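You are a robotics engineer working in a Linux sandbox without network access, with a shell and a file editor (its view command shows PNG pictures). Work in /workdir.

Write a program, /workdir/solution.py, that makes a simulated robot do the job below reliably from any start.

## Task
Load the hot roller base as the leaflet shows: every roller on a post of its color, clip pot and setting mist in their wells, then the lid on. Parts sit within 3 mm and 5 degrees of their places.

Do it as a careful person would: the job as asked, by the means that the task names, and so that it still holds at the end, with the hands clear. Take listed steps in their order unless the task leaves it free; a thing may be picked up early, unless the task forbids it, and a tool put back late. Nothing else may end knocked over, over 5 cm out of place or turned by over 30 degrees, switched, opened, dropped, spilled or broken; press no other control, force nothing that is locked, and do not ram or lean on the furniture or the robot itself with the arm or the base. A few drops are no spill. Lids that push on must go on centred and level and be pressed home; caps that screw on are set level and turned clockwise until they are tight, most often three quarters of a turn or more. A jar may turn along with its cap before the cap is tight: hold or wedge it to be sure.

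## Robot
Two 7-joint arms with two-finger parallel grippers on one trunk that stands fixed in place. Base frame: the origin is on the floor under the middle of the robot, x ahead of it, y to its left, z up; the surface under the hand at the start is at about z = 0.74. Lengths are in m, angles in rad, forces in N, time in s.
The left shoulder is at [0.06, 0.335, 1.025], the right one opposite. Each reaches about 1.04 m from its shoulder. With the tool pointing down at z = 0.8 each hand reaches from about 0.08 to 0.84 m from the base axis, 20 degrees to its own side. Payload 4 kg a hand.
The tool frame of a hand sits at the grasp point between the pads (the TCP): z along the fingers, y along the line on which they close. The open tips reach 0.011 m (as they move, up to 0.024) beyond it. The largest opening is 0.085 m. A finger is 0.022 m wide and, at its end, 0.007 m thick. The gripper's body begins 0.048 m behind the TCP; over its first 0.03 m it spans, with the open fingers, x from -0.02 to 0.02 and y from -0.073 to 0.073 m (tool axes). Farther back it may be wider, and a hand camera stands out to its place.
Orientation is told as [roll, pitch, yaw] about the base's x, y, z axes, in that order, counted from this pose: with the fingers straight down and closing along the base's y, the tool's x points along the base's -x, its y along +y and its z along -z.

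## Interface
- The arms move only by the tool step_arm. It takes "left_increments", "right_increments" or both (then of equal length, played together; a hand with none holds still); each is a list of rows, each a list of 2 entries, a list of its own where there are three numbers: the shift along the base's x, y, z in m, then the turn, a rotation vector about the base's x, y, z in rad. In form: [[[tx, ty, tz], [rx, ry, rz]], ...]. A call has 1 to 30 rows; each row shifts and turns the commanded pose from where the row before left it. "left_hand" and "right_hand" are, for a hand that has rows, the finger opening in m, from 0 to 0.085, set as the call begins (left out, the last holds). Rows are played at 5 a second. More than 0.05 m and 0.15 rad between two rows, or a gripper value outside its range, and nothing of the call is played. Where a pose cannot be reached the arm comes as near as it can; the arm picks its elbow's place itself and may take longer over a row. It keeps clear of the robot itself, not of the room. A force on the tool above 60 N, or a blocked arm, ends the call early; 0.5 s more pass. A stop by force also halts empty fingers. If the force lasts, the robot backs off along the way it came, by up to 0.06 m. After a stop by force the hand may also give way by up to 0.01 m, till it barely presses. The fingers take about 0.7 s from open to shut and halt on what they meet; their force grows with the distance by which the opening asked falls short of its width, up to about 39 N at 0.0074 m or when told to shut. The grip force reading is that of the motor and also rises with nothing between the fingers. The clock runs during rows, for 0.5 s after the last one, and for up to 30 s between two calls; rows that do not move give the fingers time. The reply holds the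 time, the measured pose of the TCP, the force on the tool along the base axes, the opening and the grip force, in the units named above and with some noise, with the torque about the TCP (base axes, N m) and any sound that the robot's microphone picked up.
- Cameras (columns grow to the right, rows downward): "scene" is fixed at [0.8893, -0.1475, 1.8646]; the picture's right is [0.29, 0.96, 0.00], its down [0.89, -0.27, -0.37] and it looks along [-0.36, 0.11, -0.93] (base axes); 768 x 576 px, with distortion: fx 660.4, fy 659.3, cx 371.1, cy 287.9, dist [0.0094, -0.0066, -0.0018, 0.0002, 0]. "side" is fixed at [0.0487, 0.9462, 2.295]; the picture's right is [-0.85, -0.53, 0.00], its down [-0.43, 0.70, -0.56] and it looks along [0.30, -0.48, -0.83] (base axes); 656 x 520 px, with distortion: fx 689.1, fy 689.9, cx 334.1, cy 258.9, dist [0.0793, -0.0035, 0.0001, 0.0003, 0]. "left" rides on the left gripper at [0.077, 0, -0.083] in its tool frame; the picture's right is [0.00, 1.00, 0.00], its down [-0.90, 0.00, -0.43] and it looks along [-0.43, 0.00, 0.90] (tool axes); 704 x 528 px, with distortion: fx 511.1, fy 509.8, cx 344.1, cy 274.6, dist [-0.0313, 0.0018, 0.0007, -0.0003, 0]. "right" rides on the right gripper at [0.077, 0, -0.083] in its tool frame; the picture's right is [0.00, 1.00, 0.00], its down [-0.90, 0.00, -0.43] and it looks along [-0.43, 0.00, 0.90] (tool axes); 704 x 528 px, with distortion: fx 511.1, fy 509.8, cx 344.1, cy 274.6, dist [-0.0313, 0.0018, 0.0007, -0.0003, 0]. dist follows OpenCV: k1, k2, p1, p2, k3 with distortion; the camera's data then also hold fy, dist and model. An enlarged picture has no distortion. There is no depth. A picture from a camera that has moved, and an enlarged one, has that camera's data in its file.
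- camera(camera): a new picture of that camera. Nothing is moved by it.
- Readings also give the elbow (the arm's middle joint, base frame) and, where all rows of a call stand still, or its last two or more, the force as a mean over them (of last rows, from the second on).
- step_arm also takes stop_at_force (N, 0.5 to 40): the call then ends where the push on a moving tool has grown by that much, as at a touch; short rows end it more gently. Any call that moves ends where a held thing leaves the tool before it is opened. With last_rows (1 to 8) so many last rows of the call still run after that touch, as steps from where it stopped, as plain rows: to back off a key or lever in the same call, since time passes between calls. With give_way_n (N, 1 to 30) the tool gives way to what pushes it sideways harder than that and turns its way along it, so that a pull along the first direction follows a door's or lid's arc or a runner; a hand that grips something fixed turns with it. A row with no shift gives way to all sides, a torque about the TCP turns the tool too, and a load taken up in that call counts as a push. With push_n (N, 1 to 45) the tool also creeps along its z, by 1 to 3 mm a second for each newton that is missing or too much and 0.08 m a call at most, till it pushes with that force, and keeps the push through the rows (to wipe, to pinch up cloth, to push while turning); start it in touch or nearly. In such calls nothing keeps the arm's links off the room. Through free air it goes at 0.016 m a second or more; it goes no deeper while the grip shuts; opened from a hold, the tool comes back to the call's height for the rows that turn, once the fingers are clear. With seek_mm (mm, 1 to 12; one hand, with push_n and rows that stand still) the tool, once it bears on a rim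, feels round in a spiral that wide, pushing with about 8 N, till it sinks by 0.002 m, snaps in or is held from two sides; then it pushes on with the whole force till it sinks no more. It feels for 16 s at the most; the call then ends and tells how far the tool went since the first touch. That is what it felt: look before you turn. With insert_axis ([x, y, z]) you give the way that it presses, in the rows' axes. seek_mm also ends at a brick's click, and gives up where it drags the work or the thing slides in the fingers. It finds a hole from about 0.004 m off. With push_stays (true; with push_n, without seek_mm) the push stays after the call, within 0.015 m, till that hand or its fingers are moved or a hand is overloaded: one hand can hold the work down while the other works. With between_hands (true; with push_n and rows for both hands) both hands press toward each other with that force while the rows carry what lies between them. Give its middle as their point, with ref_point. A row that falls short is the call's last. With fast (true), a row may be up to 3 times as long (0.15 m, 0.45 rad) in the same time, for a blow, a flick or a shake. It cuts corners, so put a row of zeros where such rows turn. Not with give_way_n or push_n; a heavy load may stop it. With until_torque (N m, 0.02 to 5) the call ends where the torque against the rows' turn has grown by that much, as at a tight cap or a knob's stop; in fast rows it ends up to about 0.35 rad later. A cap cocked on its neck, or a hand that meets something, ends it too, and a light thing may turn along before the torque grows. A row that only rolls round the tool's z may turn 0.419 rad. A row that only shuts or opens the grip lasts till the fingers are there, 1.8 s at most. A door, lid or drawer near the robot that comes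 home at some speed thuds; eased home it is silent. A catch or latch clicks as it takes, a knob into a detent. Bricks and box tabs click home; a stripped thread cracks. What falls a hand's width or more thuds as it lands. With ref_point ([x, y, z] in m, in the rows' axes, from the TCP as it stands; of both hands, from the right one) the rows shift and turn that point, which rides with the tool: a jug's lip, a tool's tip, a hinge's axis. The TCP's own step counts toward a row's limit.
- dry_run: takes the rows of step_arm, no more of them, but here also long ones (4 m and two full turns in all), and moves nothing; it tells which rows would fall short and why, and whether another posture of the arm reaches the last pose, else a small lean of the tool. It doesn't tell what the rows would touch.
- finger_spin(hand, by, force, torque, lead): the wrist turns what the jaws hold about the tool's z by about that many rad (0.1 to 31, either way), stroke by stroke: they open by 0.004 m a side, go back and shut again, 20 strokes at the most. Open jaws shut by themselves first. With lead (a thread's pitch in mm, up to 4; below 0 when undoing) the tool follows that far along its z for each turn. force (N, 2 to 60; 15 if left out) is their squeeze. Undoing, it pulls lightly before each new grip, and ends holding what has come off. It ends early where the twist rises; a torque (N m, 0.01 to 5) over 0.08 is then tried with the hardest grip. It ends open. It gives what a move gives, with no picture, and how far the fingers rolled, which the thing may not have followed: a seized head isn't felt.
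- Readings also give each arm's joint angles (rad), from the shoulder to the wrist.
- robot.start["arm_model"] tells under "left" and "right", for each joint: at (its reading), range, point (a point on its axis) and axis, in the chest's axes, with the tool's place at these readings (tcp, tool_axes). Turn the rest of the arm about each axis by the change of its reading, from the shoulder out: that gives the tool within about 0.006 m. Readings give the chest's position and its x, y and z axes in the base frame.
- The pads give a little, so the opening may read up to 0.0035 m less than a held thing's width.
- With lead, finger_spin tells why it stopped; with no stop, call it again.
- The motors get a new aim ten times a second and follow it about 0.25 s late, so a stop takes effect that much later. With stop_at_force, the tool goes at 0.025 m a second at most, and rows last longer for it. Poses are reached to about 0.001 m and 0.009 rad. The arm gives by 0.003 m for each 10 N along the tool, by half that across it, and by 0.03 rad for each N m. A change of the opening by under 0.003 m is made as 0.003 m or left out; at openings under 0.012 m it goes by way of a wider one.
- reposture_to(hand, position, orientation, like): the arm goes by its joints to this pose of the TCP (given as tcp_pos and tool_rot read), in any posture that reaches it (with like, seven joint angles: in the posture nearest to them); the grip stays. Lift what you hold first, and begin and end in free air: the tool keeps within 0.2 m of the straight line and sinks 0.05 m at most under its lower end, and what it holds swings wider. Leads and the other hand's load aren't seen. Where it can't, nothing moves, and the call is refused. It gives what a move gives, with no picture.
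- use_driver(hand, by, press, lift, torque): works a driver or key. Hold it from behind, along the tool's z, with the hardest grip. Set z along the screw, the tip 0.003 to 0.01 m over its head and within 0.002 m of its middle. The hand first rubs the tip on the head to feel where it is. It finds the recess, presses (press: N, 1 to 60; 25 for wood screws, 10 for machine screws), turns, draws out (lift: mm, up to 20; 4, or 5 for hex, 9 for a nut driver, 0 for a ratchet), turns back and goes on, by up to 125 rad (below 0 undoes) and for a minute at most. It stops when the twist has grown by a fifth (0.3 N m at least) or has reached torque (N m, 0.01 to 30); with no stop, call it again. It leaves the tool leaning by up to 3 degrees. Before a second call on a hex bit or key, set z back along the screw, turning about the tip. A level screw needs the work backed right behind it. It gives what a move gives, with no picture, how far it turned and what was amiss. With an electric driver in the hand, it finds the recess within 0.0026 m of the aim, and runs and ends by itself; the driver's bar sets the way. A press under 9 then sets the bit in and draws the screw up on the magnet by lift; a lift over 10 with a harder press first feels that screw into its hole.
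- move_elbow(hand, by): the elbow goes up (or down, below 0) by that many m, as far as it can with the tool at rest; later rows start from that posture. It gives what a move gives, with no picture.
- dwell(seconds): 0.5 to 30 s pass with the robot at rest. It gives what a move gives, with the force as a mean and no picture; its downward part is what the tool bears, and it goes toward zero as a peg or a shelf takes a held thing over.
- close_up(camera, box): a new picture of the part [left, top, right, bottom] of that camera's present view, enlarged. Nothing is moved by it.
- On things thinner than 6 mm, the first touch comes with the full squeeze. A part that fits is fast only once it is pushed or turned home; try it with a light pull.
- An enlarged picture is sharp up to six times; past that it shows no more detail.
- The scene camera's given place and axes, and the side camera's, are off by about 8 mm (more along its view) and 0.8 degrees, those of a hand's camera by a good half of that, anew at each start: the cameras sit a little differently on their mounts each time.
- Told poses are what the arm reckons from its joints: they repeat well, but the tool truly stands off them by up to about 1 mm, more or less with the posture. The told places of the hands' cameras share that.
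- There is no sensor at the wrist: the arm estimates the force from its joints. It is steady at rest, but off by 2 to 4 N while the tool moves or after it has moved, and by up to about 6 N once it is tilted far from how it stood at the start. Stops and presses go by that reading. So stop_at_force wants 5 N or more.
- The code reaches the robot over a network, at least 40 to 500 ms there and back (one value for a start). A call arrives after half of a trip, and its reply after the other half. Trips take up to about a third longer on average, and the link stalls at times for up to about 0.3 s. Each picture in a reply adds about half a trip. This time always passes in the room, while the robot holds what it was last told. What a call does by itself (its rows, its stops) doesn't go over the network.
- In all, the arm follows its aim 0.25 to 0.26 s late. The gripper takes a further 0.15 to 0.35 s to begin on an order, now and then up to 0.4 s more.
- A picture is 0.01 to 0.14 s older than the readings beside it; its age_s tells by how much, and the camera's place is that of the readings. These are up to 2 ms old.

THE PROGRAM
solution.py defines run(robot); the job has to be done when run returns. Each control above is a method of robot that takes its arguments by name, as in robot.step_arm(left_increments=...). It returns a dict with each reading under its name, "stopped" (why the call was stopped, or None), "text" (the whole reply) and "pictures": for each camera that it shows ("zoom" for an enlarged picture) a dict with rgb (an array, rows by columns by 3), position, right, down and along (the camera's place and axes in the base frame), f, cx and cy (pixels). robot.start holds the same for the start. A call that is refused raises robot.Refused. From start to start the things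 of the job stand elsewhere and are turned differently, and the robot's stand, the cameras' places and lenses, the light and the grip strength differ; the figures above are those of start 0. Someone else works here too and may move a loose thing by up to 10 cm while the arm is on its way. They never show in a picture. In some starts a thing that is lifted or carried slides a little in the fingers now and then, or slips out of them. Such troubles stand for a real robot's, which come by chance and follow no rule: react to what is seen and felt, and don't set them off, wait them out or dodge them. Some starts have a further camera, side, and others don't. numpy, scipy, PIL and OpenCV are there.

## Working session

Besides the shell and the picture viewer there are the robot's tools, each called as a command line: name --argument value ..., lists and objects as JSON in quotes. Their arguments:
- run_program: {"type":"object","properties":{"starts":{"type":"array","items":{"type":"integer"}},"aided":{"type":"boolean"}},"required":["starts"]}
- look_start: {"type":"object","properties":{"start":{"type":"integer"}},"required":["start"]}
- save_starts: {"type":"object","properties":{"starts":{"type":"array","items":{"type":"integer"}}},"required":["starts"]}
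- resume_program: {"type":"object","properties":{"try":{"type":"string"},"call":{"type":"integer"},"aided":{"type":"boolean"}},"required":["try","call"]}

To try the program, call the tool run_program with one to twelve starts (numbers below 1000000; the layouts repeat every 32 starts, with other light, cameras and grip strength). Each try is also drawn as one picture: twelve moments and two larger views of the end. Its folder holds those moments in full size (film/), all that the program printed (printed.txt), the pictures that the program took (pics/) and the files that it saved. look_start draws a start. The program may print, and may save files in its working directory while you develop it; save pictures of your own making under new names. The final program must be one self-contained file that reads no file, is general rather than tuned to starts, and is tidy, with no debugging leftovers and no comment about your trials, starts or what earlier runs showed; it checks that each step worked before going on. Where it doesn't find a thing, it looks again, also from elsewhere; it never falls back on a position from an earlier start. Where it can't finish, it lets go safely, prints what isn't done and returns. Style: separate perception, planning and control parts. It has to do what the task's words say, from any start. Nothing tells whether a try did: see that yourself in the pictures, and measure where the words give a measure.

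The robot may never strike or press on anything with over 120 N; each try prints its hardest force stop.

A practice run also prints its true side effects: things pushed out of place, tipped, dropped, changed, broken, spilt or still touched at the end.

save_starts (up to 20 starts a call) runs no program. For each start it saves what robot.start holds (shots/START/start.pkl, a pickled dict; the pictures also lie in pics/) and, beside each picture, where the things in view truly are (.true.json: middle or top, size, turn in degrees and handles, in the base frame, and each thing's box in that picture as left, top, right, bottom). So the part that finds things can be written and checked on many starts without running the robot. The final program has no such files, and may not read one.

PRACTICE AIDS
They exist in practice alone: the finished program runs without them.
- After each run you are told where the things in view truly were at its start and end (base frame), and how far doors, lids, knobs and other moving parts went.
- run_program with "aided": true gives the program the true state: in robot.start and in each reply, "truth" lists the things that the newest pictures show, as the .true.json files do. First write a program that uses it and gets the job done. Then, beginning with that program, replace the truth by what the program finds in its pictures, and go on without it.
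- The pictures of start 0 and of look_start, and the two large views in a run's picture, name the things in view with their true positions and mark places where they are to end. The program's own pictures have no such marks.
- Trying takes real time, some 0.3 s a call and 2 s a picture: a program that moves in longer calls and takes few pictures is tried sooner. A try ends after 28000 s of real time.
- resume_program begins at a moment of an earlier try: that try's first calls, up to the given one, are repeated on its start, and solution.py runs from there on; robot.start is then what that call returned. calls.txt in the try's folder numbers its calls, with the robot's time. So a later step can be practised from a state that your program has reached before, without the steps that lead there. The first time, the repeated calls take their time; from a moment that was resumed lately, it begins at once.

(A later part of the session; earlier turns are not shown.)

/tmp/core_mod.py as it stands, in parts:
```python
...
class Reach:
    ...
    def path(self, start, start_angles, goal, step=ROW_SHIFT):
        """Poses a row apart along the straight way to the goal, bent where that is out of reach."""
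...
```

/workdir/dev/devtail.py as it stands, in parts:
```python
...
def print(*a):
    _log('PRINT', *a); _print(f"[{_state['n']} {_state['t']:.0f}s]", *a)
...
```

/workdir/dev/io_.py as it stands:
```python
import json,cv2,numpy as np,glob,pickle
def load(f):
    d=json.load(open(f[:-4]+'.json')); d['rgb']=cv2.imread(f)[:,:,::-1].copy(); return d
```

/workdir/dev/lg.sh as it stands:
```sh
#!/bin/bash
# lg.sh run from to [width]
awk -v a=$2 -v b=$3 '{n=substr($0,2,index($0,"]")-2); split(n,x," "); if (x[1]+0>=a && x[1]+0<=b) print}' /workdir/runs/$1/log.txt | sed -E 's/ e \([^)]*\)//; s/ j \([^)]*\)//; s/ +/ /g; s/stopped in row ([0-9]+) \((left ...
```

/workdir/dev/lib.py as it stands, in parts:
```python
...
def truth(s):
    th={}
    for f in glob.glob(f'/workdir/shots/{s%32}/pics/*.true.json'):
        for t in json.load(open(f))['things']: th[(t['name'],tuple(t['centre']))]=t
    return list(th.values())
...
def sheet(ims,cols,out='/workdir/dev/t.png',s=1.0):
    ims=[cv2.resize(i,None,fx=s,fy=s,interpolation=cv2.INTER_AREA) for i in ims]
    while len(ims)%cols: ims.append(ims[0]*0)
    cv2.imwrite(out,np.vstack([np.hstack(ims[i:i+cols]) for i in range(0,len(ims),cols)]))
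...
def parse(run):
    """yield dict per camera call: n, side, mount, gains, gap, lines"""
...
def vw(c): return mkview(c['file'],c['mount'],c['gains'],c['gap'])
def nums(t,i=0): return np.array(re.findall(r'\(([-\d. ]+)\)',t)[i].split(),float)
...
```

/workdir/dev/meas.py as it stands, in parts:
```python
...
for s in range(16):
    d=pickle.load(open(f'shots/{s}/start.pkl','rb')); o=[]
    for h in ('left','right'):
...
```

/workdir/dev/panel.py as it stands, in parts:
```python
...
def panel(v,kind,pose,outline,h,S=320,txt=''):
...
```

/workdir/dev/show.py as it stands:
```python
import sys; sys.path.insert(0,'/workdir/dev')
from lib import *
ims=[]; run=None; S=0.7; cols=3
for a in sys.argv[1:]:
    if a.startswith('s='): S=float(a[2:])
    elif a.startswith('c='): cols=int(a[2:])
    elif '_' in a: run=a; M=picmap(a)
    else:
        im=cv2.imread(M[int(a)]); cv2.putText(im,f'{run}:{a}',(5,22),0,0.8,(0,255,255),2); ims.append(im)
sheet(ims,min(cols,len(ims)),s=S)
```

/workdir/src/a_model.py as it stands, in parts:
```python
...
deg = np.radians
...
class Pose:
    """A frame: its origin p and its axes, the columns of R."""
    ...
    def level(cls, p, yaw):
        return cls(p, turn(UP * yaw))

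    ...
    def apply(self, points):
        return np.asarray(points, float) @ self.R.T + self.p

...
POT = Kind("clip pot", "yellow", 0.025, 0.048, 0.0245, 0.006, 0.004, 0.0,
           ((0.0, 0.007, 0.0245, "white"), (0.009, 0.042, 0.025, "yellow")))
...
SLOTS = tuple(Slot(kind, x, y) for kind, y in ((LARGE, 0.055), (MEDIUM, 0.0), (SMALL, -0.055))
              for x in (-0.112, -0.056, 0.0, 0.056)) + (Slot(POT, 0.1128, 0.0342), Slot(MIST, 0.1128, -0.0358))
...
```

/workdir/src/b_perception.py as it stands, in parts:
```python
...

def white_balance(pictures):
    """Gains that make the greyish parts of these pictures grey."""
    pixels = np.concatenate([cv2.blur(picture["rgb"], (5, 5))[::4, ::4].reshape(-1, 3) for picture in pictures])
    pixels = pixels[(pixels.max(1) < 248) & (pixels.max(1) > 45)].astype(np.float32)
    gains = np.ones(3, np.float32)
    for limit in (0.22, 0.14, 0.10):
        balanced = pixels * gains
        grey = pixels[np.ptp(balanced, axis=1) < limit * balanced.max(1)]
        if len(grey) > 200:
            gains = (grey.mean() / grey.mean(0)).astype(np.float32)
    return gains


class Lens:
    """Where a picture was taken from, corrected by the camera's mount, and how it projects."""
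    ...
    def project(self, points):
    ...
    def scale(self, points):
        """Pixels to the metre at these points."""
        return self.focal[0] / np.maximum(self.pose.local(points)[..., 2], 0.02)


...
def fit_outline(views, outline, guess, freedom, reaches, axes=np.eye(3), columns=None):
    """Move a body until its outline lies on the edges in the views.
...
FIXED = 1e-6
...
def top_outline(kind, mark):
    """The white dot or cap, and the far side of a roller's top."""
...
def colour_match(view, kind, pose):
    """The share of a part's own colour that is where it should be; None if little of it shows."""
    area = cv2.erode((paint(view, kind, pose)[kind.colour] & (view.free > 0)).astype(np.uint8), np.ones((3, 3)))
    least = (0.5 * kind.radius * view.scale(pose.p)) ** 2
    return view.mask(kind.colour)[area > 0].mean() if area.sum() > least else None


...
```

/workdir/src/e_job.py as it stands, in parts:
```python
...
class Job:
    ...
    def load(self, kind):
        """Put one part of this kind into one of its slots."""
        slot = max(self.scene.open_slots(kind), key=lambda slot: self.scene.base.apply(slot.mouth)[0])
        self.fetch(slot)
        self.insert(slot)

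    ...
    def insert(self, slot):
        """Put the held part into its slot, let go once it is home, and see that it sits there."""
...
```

```bash
cd /workdir; dev/lg.sh 012_start0 125 175 170; echo; dev/lg.sh 012_start11 148 162 170
```

```text
[125 175.8] camera left
[125 175.8] TRUTH large hot roller [0.411, 0.096, 0.902] yaw -79.0 tilt 0
[125 175.8] follow_base True (517.5 -38.8 786.0) -32.41
[125 175.8] track_held_top large roller (410.9 95.1 931.7) yaw 11.07 ax (0.1 0.2) hits 50/50 first 48/48 d (-0.0 0.0 0.0)
[125 175.8] has_slid False
[126 177.2] l 3 (453.4 68.0 921.8) f (1.9 0.0 -0.6) gap 0.0364 
[127 178.3] l 3 (453.1 67.7 893.9) f (2.3 -1.1 0.1) gap 0.0364 
[128 181.3] l 12 F (453.9 67.6 837.4) f (1.1 0.8 3.5) gap 0.0364 
[129 181.3] camera left
[129 181.3] TRUTH large hot roller [0.453, 0.068, 0.817] yaw -78.0 tilt 0
[129 181.3] track_held_top large roller (452.9 67.0 846.9) yaw 11.53 ax (-0.2 0.3) hits 50/50 first 48/48 d (0.0 0.0 -0.0)
[130 181.3] camera left
[130 181.3] base_has_moved False (517.9 -39.0 786.0) yaw -32.35 ax (0.0 0.0) hits 130/137 first 19/19
[131 182.6] l 2 (453.9 67.6 837.4) f (2.0 0.5 0.1) gap 0.0364 
[132 184.4] l 4 (453.9 67.6 837.4) f (1.9 0.6 -0.2) gap 0.0452 
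[133 185.7] l 4 (453.2 67.3 910.0) f (1.1 1.7 -0.4) gap 0.0452 
[134 185.7] camera left
[134 185.7] slot_is_filled 0 True
[134 185.7] choose slot 7 left medium roller (586.9 226.2 804.0) angles (-12 25 0) clear 7.5
[135 187.9] l 7 (588.2 227.7 898.9) f (1.8 -0.3 -1.3) gap 0.0452 
[136 189.1] l 3 (587.7 225.5 864.8) f (1.3 0.2 -0.6) gap 0.0452 
[137 189.1] camera left
[137 189.1] note_things shown 2 known 04411
[138 190.7] l 3 (588.4 226.8 835.2) f (1.9 0.8 0.6) gap 0.0452 
[139 190.7] camera left
[140 193.1] l 8 F (588.9 226.9 795.7) f (2.2 -0.8 -1.0) gap 0.0452 
[141 193.1] camera left
[141 193.1] track_held_top medium roller (587.3 227.3 805.1) yaw -0.01 ax (0.0 0.0) hits 69/69 first 48/48 d (0.7 -0.4 -0.9)
[142 195.2] l 5 (588.8 227.4 795.6) f (2.5 -0.4 -1.0) gap 0.0299 
[143 197.1] l 7 (587.9 227.3 922.5) f (2.3 0.1 -1.5) gap 0.0299 
[144 197.1] camera left
[144 197.1] TRUTH medium hot roller [0.586, 0.228, 0.902] yaw -89.0 tilt 0
[144 197.1] track_held_top medium roller (586.5 227.0 932.1) yaw 0.01 ax (-0.0 -0.0) hits 53/53 first 48/48 d (0.1 -0.2 -0.1)
[144 197.1] track_held medium roller (586.5 227.0 932.1) yaw 0.01 ax (-0.0 -0.0) hits 53/53 first 48/48 d (0.1 -0.2 -0.1)
[145 200.6] l 10 (520.7 -86.0 922.0) f (2.1 0.1 0.5) gap 0.0299 
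[146 200.6] camera left
[146 200.6] TRUTH medium hot roller [0.519, -0.086, 0.902] yaw -56.0 tilt 0
[146 200.6] follow_base True (517.5 -39.0 786.0) -32.50
[146 200.6] track_held_top medium roller (519.5 -86.4 931.9) yaw 33.36 ax (0.1 0.2) hits 50/53 first 48/48 d (-0.0 0.0 -0.0)
[146 200.6] has_slid False
[147 202.0] l 3 (565.6 -68.7 922.4) f (0.8 0.8 0.6) gap 0.0235 stopped in row 3 (left hand): the held thing left the tool; the commanded pose is now the measured one stop
[147 202.0] PRINT the medium roller: it slipped out of the fingers; trying again
[148 203.9] l 4 (565.5 -68.8 922.5) f (0.7 0.9 0.7) gap 0.0384 
[148 203.9] choose slot 7 left medium roller (647.4 343.3 804.0) angles (6 25 0) clear 6.9
[149 207.7] l 12 (647.5 342.8 899.0) f (2.1 0.9 -0.6) gap 0.0445 
[150 208.8] l 3 (648.3 343.4 863.6) f (1.2 1.2 0.1) gap 0.0445 
[151 208.8] camera left
[151 208.8] TRUTH medium hot roller [0.528, -0.08, 0.802] yaw -79.0 tilt 90
[151 208.8] note_things shown 3 known 03411
[152 210.4] l 3 (648.1 342.8 835.8) f (1.1 0.7 0.4) gap 0.0445 
[153 210.4] camera left
[154 213.0] l 9 F (648.4 343.8 794.6) f (2.4 -0.3 0.1) gap 0.0445 
[155 213.0] camera left
[155 213.0] track_held_top medium roller (647.5 343.2 805.0) yaw 0.09 ax (0.0 -0.2) hits 68/68 first 48/48 d (0.7 -0.2 -0.8)
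[156 215.3] l 5 (648.6 343.6 795.9) f (2.6 -0.5 2.2) gap 0.0309 
[157 217.2] l 7 (648.2 342.9 922.9) f (0.7 0.3 -1.3) gap 0.0309 
[158 217.2] camera left
[158 217.2] TRUTH medium hot roller [0.647, 0.343, 0.902] yaw -90.0 tilt 0
[158 217.2] track_held_top medium roller (647.5 342.7 931.7) yaw -0.04 ax (0.0 -0.1) hits 54/54 first 48/48 d (-0.0 0.1 0.2)
[158 217.2] track_held medium roller (647.5 342.7 931.7) yaw -0.04 ax (0.0 -0.1) hits 54/54 first 48/48 d (-0.0 0.1 0.2)
[159 221.3] l 13 (519.1 -85.6 922.2) f (2.1 1.5 -0.5) gap 0.0309 
[160 221.3] camera left
[160 221.3] follow_base True (517.6 -39.0 786.0) -32.51
[160 221.3] track_held_top medium roller (518.4 -86.0 931.5) yaw 15.34 ax (0.2 -0.1) hits 51/54 first 48/48 d (0.2 0.0 -0.2)
[160 221.3] has_slid False
[161 222.8] l 3 (565.9 -68.5 923.2) f (1.6 -0.5 -0.6) gap 0.0309 
[162 224.0] l 3 (565.2 -68.5 893.9) f (2.5 -0.3 0.7) gap 0.0309 
[163 225.0] l 2 (566.3 -69.0 894.1) f (2.2 0.0 0.4) gap 0.0309 
[164 225.9] l 2 (565.4 -69.3 894.1) f (2.5 0.1 0.0) gap 0.0309 
[165 228.0] l 12 F (566.2 -68.7 867.9) f (2.5 1.6 0.0) gap 0.0309 STOP8
[166 228.0] camera left
[166 228.0] TRUTH medium hot roller [0.565, -0.068, 0.847] yaw -75.0 tilt 0
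[166 228.0] track_held_top medium roller (565.2 -69.3 877.1) yaw 15.49 ax (-0.1 -0.3) hits 50/54 first 48/48 d (0.3 0.0 -0.3)
[167 229.5] l 7 F (566.2 -68.7 867.6) f (2.2 2.1 0.6) gap 0.0309 STOP4
[168 229.5] camera left
[168 229.5] track_held_top medium roller (565.3 -69.3 876.8) yaw 15.56 ax (-0.0 -0.4) hits 54/55 first 48/48 d (0.1 -0.0 0.0)
[169 230.8] l 3 (565.5 -69.0 922.3) f (2.5 0.9 -1.0) gap 0.0309 
[170 233.1] l 5 (633.5 29.9 922.8) f (1.2 0.2 -0.2) gap 0.0309 
[171 233.1] camera left
[171 233.1] TRUTH medium hot roller [0.633, 0.03, 0.902] yaw -75.0 tilt 0
[171 233.1] track_held_top medium roller (632.8 29.6 931.9) yaw 15.53 ax (0.1 -0.6) hits 51/55 first 48/48 d (-0.0 0.0 0.0)
[171 233.1] track_held medium roller (632.8 29.6 931.9) yaw 15.53 ax (0.1 -0.6) hits 51/55 first 48/48 d (-0.0 0.0 0.0)
[172 235.8] l 6 (519.3 -86.5 922.4) f (1.6 -0.6 -0.6) gap 0.0309 
[173 235.8] camera left
[173 235.8] follow_base True (517.6 -39.0 786.0) -32.51
[173 235.8] track_held_top medium roller (518.8 -86.7 931.8) yaw 15.28 ax (-0.0 0.2) hits 52/55 first 48/48 d (-0.1 -0.0 0.1)
[173 235.8] has_slid False
[174 237.3] l 3 (565.4 -68.6 922.9) f (0.7 0.5 -0.1) gap 0.0309 
[175 238.4] l 3 (565.8 -70.1 893.1) f (1.8 1.2 0.7) gap 0.0309 

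[148 223.5] camera left
[148 223.5] TRUTH medium hot roller [0.549, 0.193, 0.901] yaw -125.0 tilt 1
[148 223.5] follow_base True (519.4 99.1 786.7) -133.61
[148 223.5] track_held_top medium roller (549.0 193.7 931.7) yaw -35.46 ax (0.2 0.4) hits 50/50 first 48/48 d (-0.1 -0.0 0.1)
[148 223.5] has_slid False
[149 225.0] l 3 (597.0 179.3 925.0) f (-0.4 0.9 -0.5) gap 0.0304 
[150 226.2] l 3 (596.6 179.3 895.2) f (-0.3 0.4 -0.6) gap 0.0304 
[151 227.2] l 2 (596.8 178.7 895.9) f (-0.3 0.4 -0.4) gap 0.0304 
[152 230.7] l 12 F (597.1 178.8 839.7) f (-0.9 0.5 2.2) gap 0.0304 STOP12
[153 230.7] camera left
[153 230.7] TRUTH medium hot roller [0.597, 0.179, 0.817] yaw -125.0 tilt 0
[153 230.7] track_held_top medium roller (596.7 179.9 847.7) yaw -35.42 ax (0.1 0.0) hits 50/50 first 48/48 d (-0.1 0.0 0.0)
[154 230.7] camera left
[154 230.7] base_has_moved False (519.7 98.9 786.7) yaw -133.52 ax (-0.0 -0.0) hits 45/45 first 30/30
[155 232.1] l 2 (596.7 178.8 841.4) f (0.4 0.1 -0.1) gap 0.0304 
[156 233.9] l 4 (596.7 178.8 841.4) f (0.5 0.1 -0.4) gap 0.0392 
[157 235.3] l 4 (596.8 178.8 910.2) f (0.1 -0.4 -0.2) gap 0.0392 
[158 235.3] camera left
[158 235.3] slot_is_filled 4 False
[158 235.3] PRINT the medium roller: it did not stay in its place; trying again
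[158 235.3] choose slot 4 left medium roller (657.5 385.7 804.7) angles (5 25 0) clear 10.4
[159 237.6] l 7 (656.7 385.3 900.9) f (-0.1 0.0 -0.5) gap 0.0444 
[160 238.8] l 3 (657.0 384.5 864.5) f (0.1 0.7 0.3) gap 0.0444 
[161 238.8] camera left
[161 238.8] note_things shown 5 known 01411
[162 240.6] l 3 (656.6 384.6 836.9) f (0.1 0.2 1.0) gap 0.0444 
```

```bash
cd /workdir; python3 dev/show.py 012_start11 153 158 012_start0 146 160 166 171 s=0.8 c=3
```

```text
(no output)
```

View /workdir/dev/t.png

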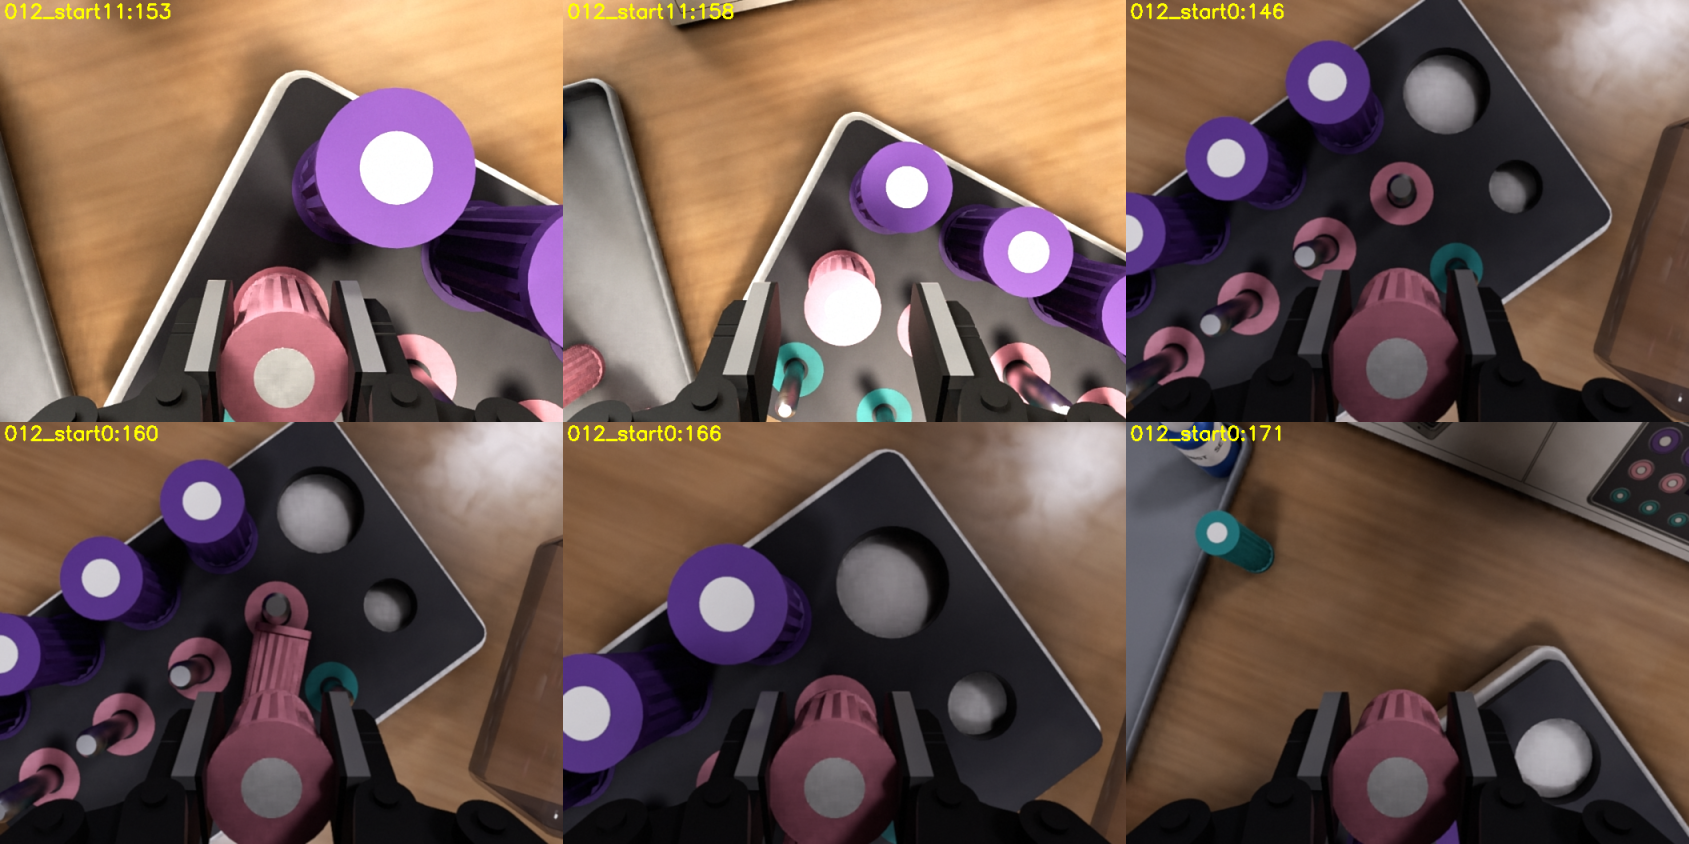

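```bash
cd /workdir; for r in runs/012_* runs/011_*; do echo "== $r"; grep -E "PRINT|has_slid True|left the tool|follow_base False|base_has_moved True|REFUSED" $r/log.txt | cut -c1-130 | head -8; grep -E "slot_is_filled.*(None|False)" $r/log.txt | awk '{printf "%s:%s:%s ", $1,$(NF-1),$NF} END{print ""}'; grep lid_offset $r/log.txt | cut -c1-80; done
```

```text
== runs/012_start0
[147  202.0] l e (0.7 1.6 -0.7) 3  (565.6 -68.7 922.4) f (0.8 0.8 0.6) gap 0.0235 j (1.3 1.0 1.0 1.2 -0.5 1.1 -0.8) stopped in row
[147  202.0] PRINT the medium roller: it slipped out of the fingers; trying again
[232  295.6] PRINT the medium roller: it does not go in; trying again
[274  345.3]    has_slid True
[326  397.3] PRINT the medium roller: it does not go in; trying again
[412  488.7] PRINT the medium roller: it does not go in; trying again
[502  587.5] PRINT the medium roller: it does not go in; trying again
[596  690.1] PRINT the medium roller: it does not go in; trying again

== runs/012_start10
[156  220.4]    has_slid True
[388  516.0] PRINT The base is loaded and the lid is on.
[356:12:None [356:3:None [358:12:None 
[387  510.8]    lid_offset (0.5 -0.3 1.4)
== runs/012_start11
[ 75  134.0]    has_slid True
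[158  235.3] PRINT the medium roller: it did not stay in its place; trying again
[170  250.5]    has_slid True
[250  325.0] PRINT the medium roller: it does not go in; trying again
[346  424.2] PRINT the medium roller: it does not go in; trying again
[443  524.4] PRINT the medium roller: it does not go in; trying again
[539  623.6] PRINT the medium roller: it does not go in; trying again
[622  710.7]    has_slid True
[158:4:False 
== runs/012_start12
[346  451.8] PRINT not seen in place: ['clip pot']
[374  498.6] PRINT The base is loaded and the lid is on.
[342:12:None [344:12:False [346:12:False 
[373  493.4]    lid_offset (0.5 -0.3 0.0)
== runs/012_start14
[386  536.1] PRINT The base is loaded and the lid is on.
[352:0:None [352:4:None [354:0:None 
[385  532.0]    lid_offset (0.6 -1.3 10.3)
== runs/012_start15
[388  602.1] PRINT The base is loaded and the lid is on.
[354:0:None [354:5:None [354:4:None [356:0:None 
[387  598.4]    lid_offset (1.0 -0.9 0.3)
== runs/012_start2
[380  495.0] PRINT The base is loaded and the lid is on.
[349:12:None 
[379  490.0]    lid_offset (0.6 -1.3 4.1)
== runs/012_start3
[308  414.7] l e (-0.2 -1.1 -14.8) 7  (673.4 558.4 898.4) f (-1.6 0.5 -1.1) gap 0.0435 j (-0.0 0.7 0.5 1.5 -0.2 0.6 -0.2) stopped 
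[308  414.7] PRINT the clip pot: it slipped out of the fingers; trying again
[323  437.1]    has_slid True
[363  489.9] PRINT not seen in place: ['clip pot']
[392  538.5] PRINT The base is loaded and the lid is on.
[359:12:False [359:8:None [361:12:None [363:12:False 
[391  534.3]    lid_offset (1.2 -0.6 0.9)
== runs/012_start6
[376  523.8] PRINT The base is loaded and the lid is on.
[344:12:None 
[375  519.4]    lid_offset (1.3 -1.8 1.5)
== runs/012_start7
[139  202.9]    has_slid True
[361  475.1] PRINT not seen in place: ['clip pot']
[390  519.6] PRINT The base is loaded and the lid is on.
[357:12:None [357:13:None [359:12:False [359:13:None [361:12:False 
[389  515.1]    lid_offset (2.2 -0.6 0.1)
== runs/012_start8
[360  611.0] PRINT not seen in place: ['clip pot']
[387  662.3] PRINT the lid: it does not sit in its place; trying again
[416  714.2] PRINT The base is loaded and the lid is on.
[356:12:None [356:3:None [356:11:None [358:12:None [360:12:False 
[387  662.3]    lid_offset (2.2 -0.8 6.2)
[415  707.8]    lid_offset (1.0 -0.6 2.3)
== runs/012_start9
[383  592.4] PRINT The base is loaded and the lid is on.
[353:12:False [353:8:None 
[382  587.8]    lid_offset (0.8 -1.0 5.9)
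== runs/011_start1
[ 70  144.1] l e (-0.9 -0.4 -0.5) 7  (618.5 327.8 922.3) f (0.5 -0.8 -0.6) gap 0.03 j (-0.3 0.5 -0.2 1.7 -0.3 0.6 0.9) stopped in 
[ 70  144.1] PRINT the large roller: it slipped out of the fingers; trying again
[372  635.2] PRINT not seen in place: ['setting mist']
[428  718.9] PRINT the lid: it does not go on; trying again
[461  779.6] PRINT The base is loaded and the lid is on.
[366:13:None [368:12:None [368:3:None [368:13:None [368:11:None [370:12:None [370:13:None [372:13:None 
[460  773.6]    lid_offset (0.4 1.6 2.7)
== runs/011_start13
[312  432.0]    has_slid True
[316  436.5]    has_slid True
[388  528.0] PRINT The base is loaded and the lid is on.
[356:12:None [356:13:None [356:7:None [358:13:None 
[387  525.0]    lid_offset (0.7 -0.3 3.5)
== runs/011_start4
[368  511.8] PRINT not seen in place: ['clip pot']
[394  551.3] PRINT The base is loaded and the lid is on.
[364:12:False [364:9:None [364:13:None [364:11:None [366:12:None [368:12:False 
[393  548.5]    lid_offset (1.2 -0.6 6.2)
== runs/011_start5
[452  606.6] PRINT the setting mist: it does not go in; trying again
[550  725.4] PRINT the setting mist: it does not go in; trying again
[640  835.2] PRINT the setting mist: it does not go in; trying again
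[732  946.9] PRINT the setting mist: it does not go in; trying again
[810 1045.8] PRINT not seen in place: ['clip pot']
[838 1088.5] PRINT The base is loaded and the lid is on.
[806:12:None [808:12:False [810:12:False 
[837 1084.2]    lid_offset (1.1 -1.1 0.6)
```

```bash
cd /workdir; python3 - <<'E'
import sys; sys.path.insert(0,'dev')
from lib import *
for s in (0,3,7):
    seen=set()
    for t in truth(s):
        if t['name'] in seen: continue
        seen.add(t['name']); print(s,{k:v for k,v in t.items() if k not in('box',)})
    print()
E
ls shots; cat dev/mini.py | head -40
```

```text
0 {'name': 'hot roller base', 'centre': [0.518, -0.038, 0.787], 'size': [0.316, 0.186, 0.094], 'yaw': -32.0, 'tilt': 0, 'foot_top_z': [0.74, 0.834]}
0 {'name': 'large hot roller', 'centre': [0.587, 0.286, 0.775], 'size': [0.037, 0.037, 0.062], 'yaw': -90.0, 'tilt': 0, 'foot_top_z': [0.744, 0.806]}
0 {'name': 'medium hot roller', 'centre': [0.647, 0.344, 0.775], 'size': [0.031, 0.031, 0.062], 'yaw': -90.0, 'tilt': 0, 'foot_top_z': [0.744, 0.806]}
0 {'name': 'small hot roller', 'centre': [0.57, 0.335, 0.775], 'size': [0.025, 0.025, 0.062], 'yaw': -34.0, 'tilt': 0, 'foot_top_z': [0.744, 0.806]}
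0 {'name': 'clip pot', 'centre': [0.71, 0.411, 0.768], 'size': [0.05, 0.05, 0.048], 'yaw': -19.0, 'tilt': 0, 'foot_top_z': [0.744, 0.792]}
0 {'name': 'setting mist', 'centre': [0.738, 0.208, 0.78], 'size': [0.03, 0.03, 0.072], 'yaw': 26.0, 'tilt': 0, 'foot_top_z': [0.744, 0.816]}
0 {'name': 'roller set lid', 'centre': [0.608, -0.381, 0.794], 'size': [0.311, 0.181, 0.108], 'yaw': -86.0, 'tilt': 0, 'foot_top_z': [0.74, 0.848]}

3 {'name': 'hot roller base', 'centre': [0.585, 0.12, 0.787], 'size': [0.316, 0.186, 0.094], 'yaw': -90.0, 'tilt': 0, 'foot_top_z': [0.74, 0.834]}
3 {'name': 'large hot roller', 'centre': [0.445, 0.378, 0.771], 'size': [0.037, 0.037, 0.062], 'yaw': 172.0, 'tilt': 0, 'foot_top_z': [0.74, 0.802]}
3 {'name': 'medium hot roller', 'centre': [0.487, 0.323, 0.771], 'size': [0.031, 0.031, 0.062], 'yaw': -2.0, 'tilt': 0, 'foot_top_z': [0.74, 0.802]}
3 {'name': 'small hot roller', 'centre': [0.452, 0.475, 0.771], 'size': [0.025, 0.025, 0.062], 'yaw': -139.0, 'tilt': 0, 'foot_top_z': [0.74, 0.802]}
3 {'name': 'clip pot', 'centre': [0.673, 0.559, 0.768], 'size': [0.05, 0.05, 0.048], 'yaw': -172.0, 'tilt': 0, 'foot_top_z': [0.744, 0.792]}
3 {'name': 'setting mist', 'centre': [0.734, 0.451, 0.78], 'size': [0.03, 0.03, 0.072], 'yaw': -173.0, 'tilt': 0, 'foot_top_z': [0.744, 0.816]}
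3 {'name': 'roller set lid', 'centre': [0.572, -0.228, 0.794], 'size': [0.311, 0.181, 0.108], 'yaw': 91.0, 'tilt': 0, 'foot_top_z': [0.74, 0.848]}

7 {'name': 'hot roller base', 'centre': [0.531, -0.024, 0.787], 'size': [0.316, 0.186, 0.094], 'yaw': -174.0, 'tilt': 0, 'foot_top_z': [0.74, 0.834]}
7 {'name': 'large hot roller', 'centre': [0.43, 0.361, 0.771], 'size': [0.037, 0.037, 0.062], 'yaw': -79.0, 'tilt': 0, 'foot_top_z': [0.74, 0.802]}
7 {'name': 'medium hot roller', 'centre': [0.65, 0.294, 0.775], 'size': [0.031, 0.031, 0.062], 'yaw': 11.0, 'tilt': 0, 'foot_top_z': [0.744, 0.806]}
7 {'name': 'small hot roller', 'centre': [0.46, 0.414, 0.771], 'size': [0.025, 0.025, 0.062], 'yaw': 110.0, 'tilt': 0, 'foot_top_z': [0.74, 0.802]}
7 {'name': 'clip pot', 'centre': [0.727, 0.379, 0.768], 'size': [0.05, 0.05, 0.048], 'yaw': -90.0, 'tilt': 0, 'foot_top_z': [0.744, 0.792]}
7 {'name': 'setting mist', 'centre': [0.565, 0.166, 0.776], 'size': [0.03, 0.03, 0.072], 'yaw': -84.0, 'tilt': 0, 'foot_top_z': [0.74, 0.812]}
7 {'name': 'roller set lid', 'centre': [0.55, -0.311, 0.794], 'size': [0.311, 0.181, 0.108], 'yaw': -33.0, 'tilt': 0, 'foot_top_z': [0.74, 0.848]}

0
1
10
11
12
13
14
15
2
3
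4
5
6
7
8
9
import numpy as np, cv2, json
from scipy.spatial.transform import Rotation as Rot
R0=np.diag([-1.,1.,-1.])
def frame(h,t):
    ch,sh,ct,st=np.cos(h),np.sin(h),np.cos(t),np.sin(t)
    return np.array([[ch*ct,sh*ct,st],[sh,-ch,0],[ch*st,sh*st,-ct]]).T
class Arm:
    def __init__(s,robot,side):
        s.robot=robot; s.side=side; s.take(robot.start)
        ax=robot.start['arm_model'][side]['axis'][6][2] if 'arm_model' in robot.start else 0
        y=s.R[:,1]; h=np.arctan2(y[0],-y[1])
        if ax:
            h0=h-np.sign(ax)*s.q[6]
            h-=2*np.pi*np.round(h0/(2*np.pi))
        s.h=h
    def take(s,r):
        s.r=r
        s.p=np.array(r[s.side+'_tcp_pos']); s.R=Rot.from_euler('xyz',r[s.side+'_tool_rot']).as_matrix()@R0
        s.q=np.array(r[s.side+'_joint angles']); s.f=np.array(r[s.side+'_force']); s.gap=r[s.side+'_finger_gap']
        s.t=np.arctan2(s.R[2,0],-s.R[2,2])
    def go(s,p,h=None,t=None,hand=None,step=0.04,settle=1,**kw):
        p=np.array(p,float); h=s.h if h is None else h; t=s.t if t is None else t
        n=int(max(1,np.ceil(np.linalg.norm(p-s.p)/step),np.ceil(np.hypot(h-s.h,t-s.t)/0.135)))
        rows=[];Rp=s.R
        for i in range(1,n+1):
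            R=frame(s.h+(h-s.h)*i/n,s.t+(t-s.t)*i/n)
            rows.append([list((p-s.p)/n),list(Rot.from_matrix(R@Rp.T).as_rotvec())]);Rp=R
        rows+=[[[0,0,0],[0,0,0]]]*settle
        for i in range(0,len(rows),30):
            k=dict(kw); k[s.side+'_increments']=rows[i:i+30]
            if hand is not None: k[s.side+'_hand']=hand
            r=s.robot.step_arm(**k); s.take(r)
            if r['stopped']: break
        s.h=h
        extra=[l for l in r['text'].split('\n') if not l.startswith(('left_','right_','chest','time'))and 'allow a turn' not in l]
        print(f"{s.side} t={r['time_s']} goal",p.round(4),round(h,2),round(t,2),'err mm',((s.p-p)*1000).round(1),'rot',Rot.from_matrix(s.R@frame(h,t).T).as_rotvec().round(3),'F',s.f,'gap',s.gap,'gf',r[s.side+'_gripper_force'],'q',s.q.round(2),r['stopped'],extra)
        return r
    def cam_at(s,c,h,t):
        R=frame(h,t); return s.go(np.array(c)-R@np.array([0.077,0,-0.083]),h,t)
    def look(s,target,dist,h,t):
```

View /workdir/start0/pics/000_scene.png

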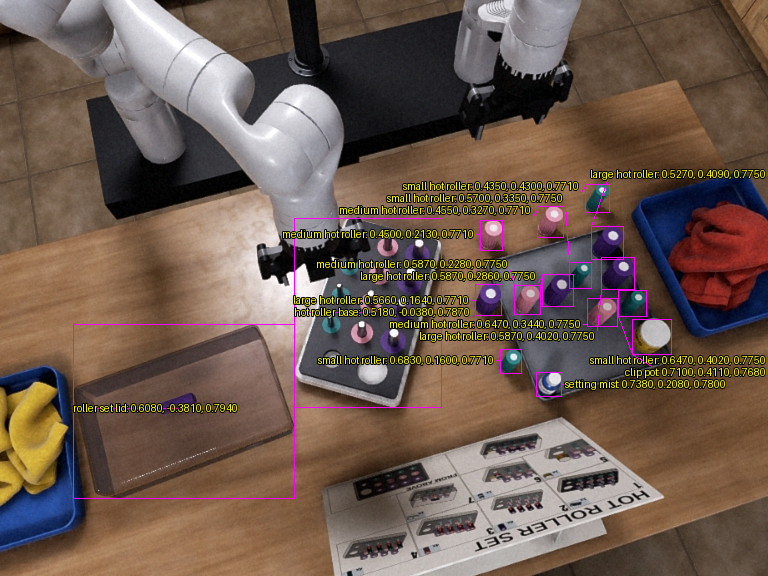

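```bash
cd /workdir; python3 - <<'E'
import sys; sys.path.insert(0,'dev')
from lib import *
ims=[]
for s in range(16):
    st=pickle.load(open(f'shots/{s}/start.pkl','rb'))
    p=st['pictures']['scene']; L=Lens(p,np.zeros(6))
    x,y=np.meshgrid(np.arange(1.1,0.1,-0.004),np.arange(0.9,-0.9,-0.004),indexing='ij')
    px=L.project(np.stack([x,y,0*x+0.74],-1)).astype(np.float32)
    im=cv2.remap(p['rgb'],px,None,cv2.INTER_LINEAR)[:,:,::-1].copy()
    for xx in (0.3,0.4,0.7): cv2.line(im,(0,int((1.1-xx)/0.004)),(450,int((1.1-xx)/0.004)),(0,255,0),1)
    cv2.putText(im,str(s),(5,20),0,0.7,(0,255,255),2); ims.append(im)
sheet(ims,4)
E
```

```text
(no output)
```

View /workdir/dev/t.png

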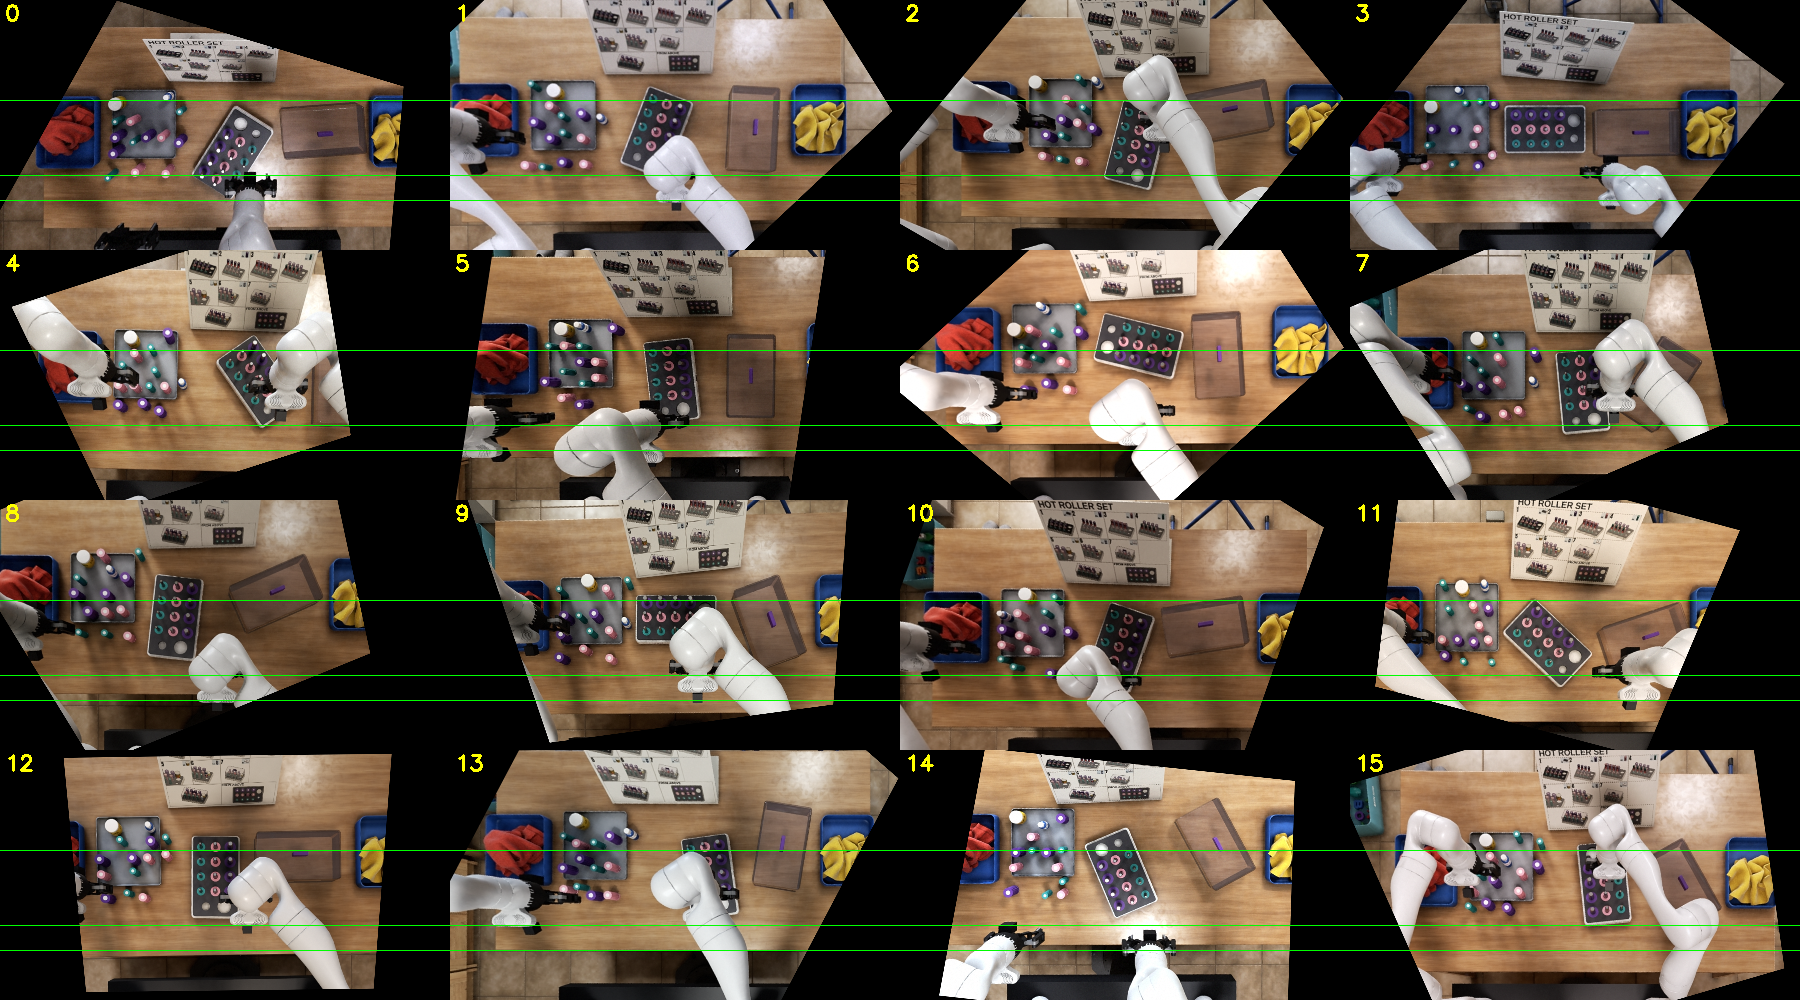

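```bash
cd /workdir; cat > dev/s1.py <<'E'
import sys; sys.path.insert(0,'/workdir/dev')
from panel import *
def base_of(c):
    for l in c['lines']:
        if l.startswith('follow_base True'): return Pose.level(nums(l)/1000,deg(float(l.split()[-1])))
ims=[]
for run,ns in [('012_start12',[342,344,346]),('012_start3',[359,361,363]),('012_start7',[357,359,361]),('012_start8',[356,358,360]),('012_start9',[353]),('011_start4',[364,366,368]),('011_start5',[808,810])]:
    P=parse(run)
    for n in ns:
        v=vw(P[n]); b=base_of(P[n]); seat=b.apply(SLOTS[12].seat)
        f=fit_outline([v],top_outline(POT,POT.mark),Pose(seat),[.002,.002,.002,FIXED,FIXED,FIXED],[0.004,0.002,0.001])
        ims.append(panel(v,POT,f.pose,top_outline(POT,POT.mark),0.05*v.scale(seat),S=280,txt=f'{n} {f.hits[0]}/{f.seen[0]:.0f} m {colour_match(v,POT,f.pose) or -1:.2f} {np.round((f.pose.p-seat)*1000)}'))
sheet(ims,6)
E
python3 dev/s1.py
```

```text
(no output)
```

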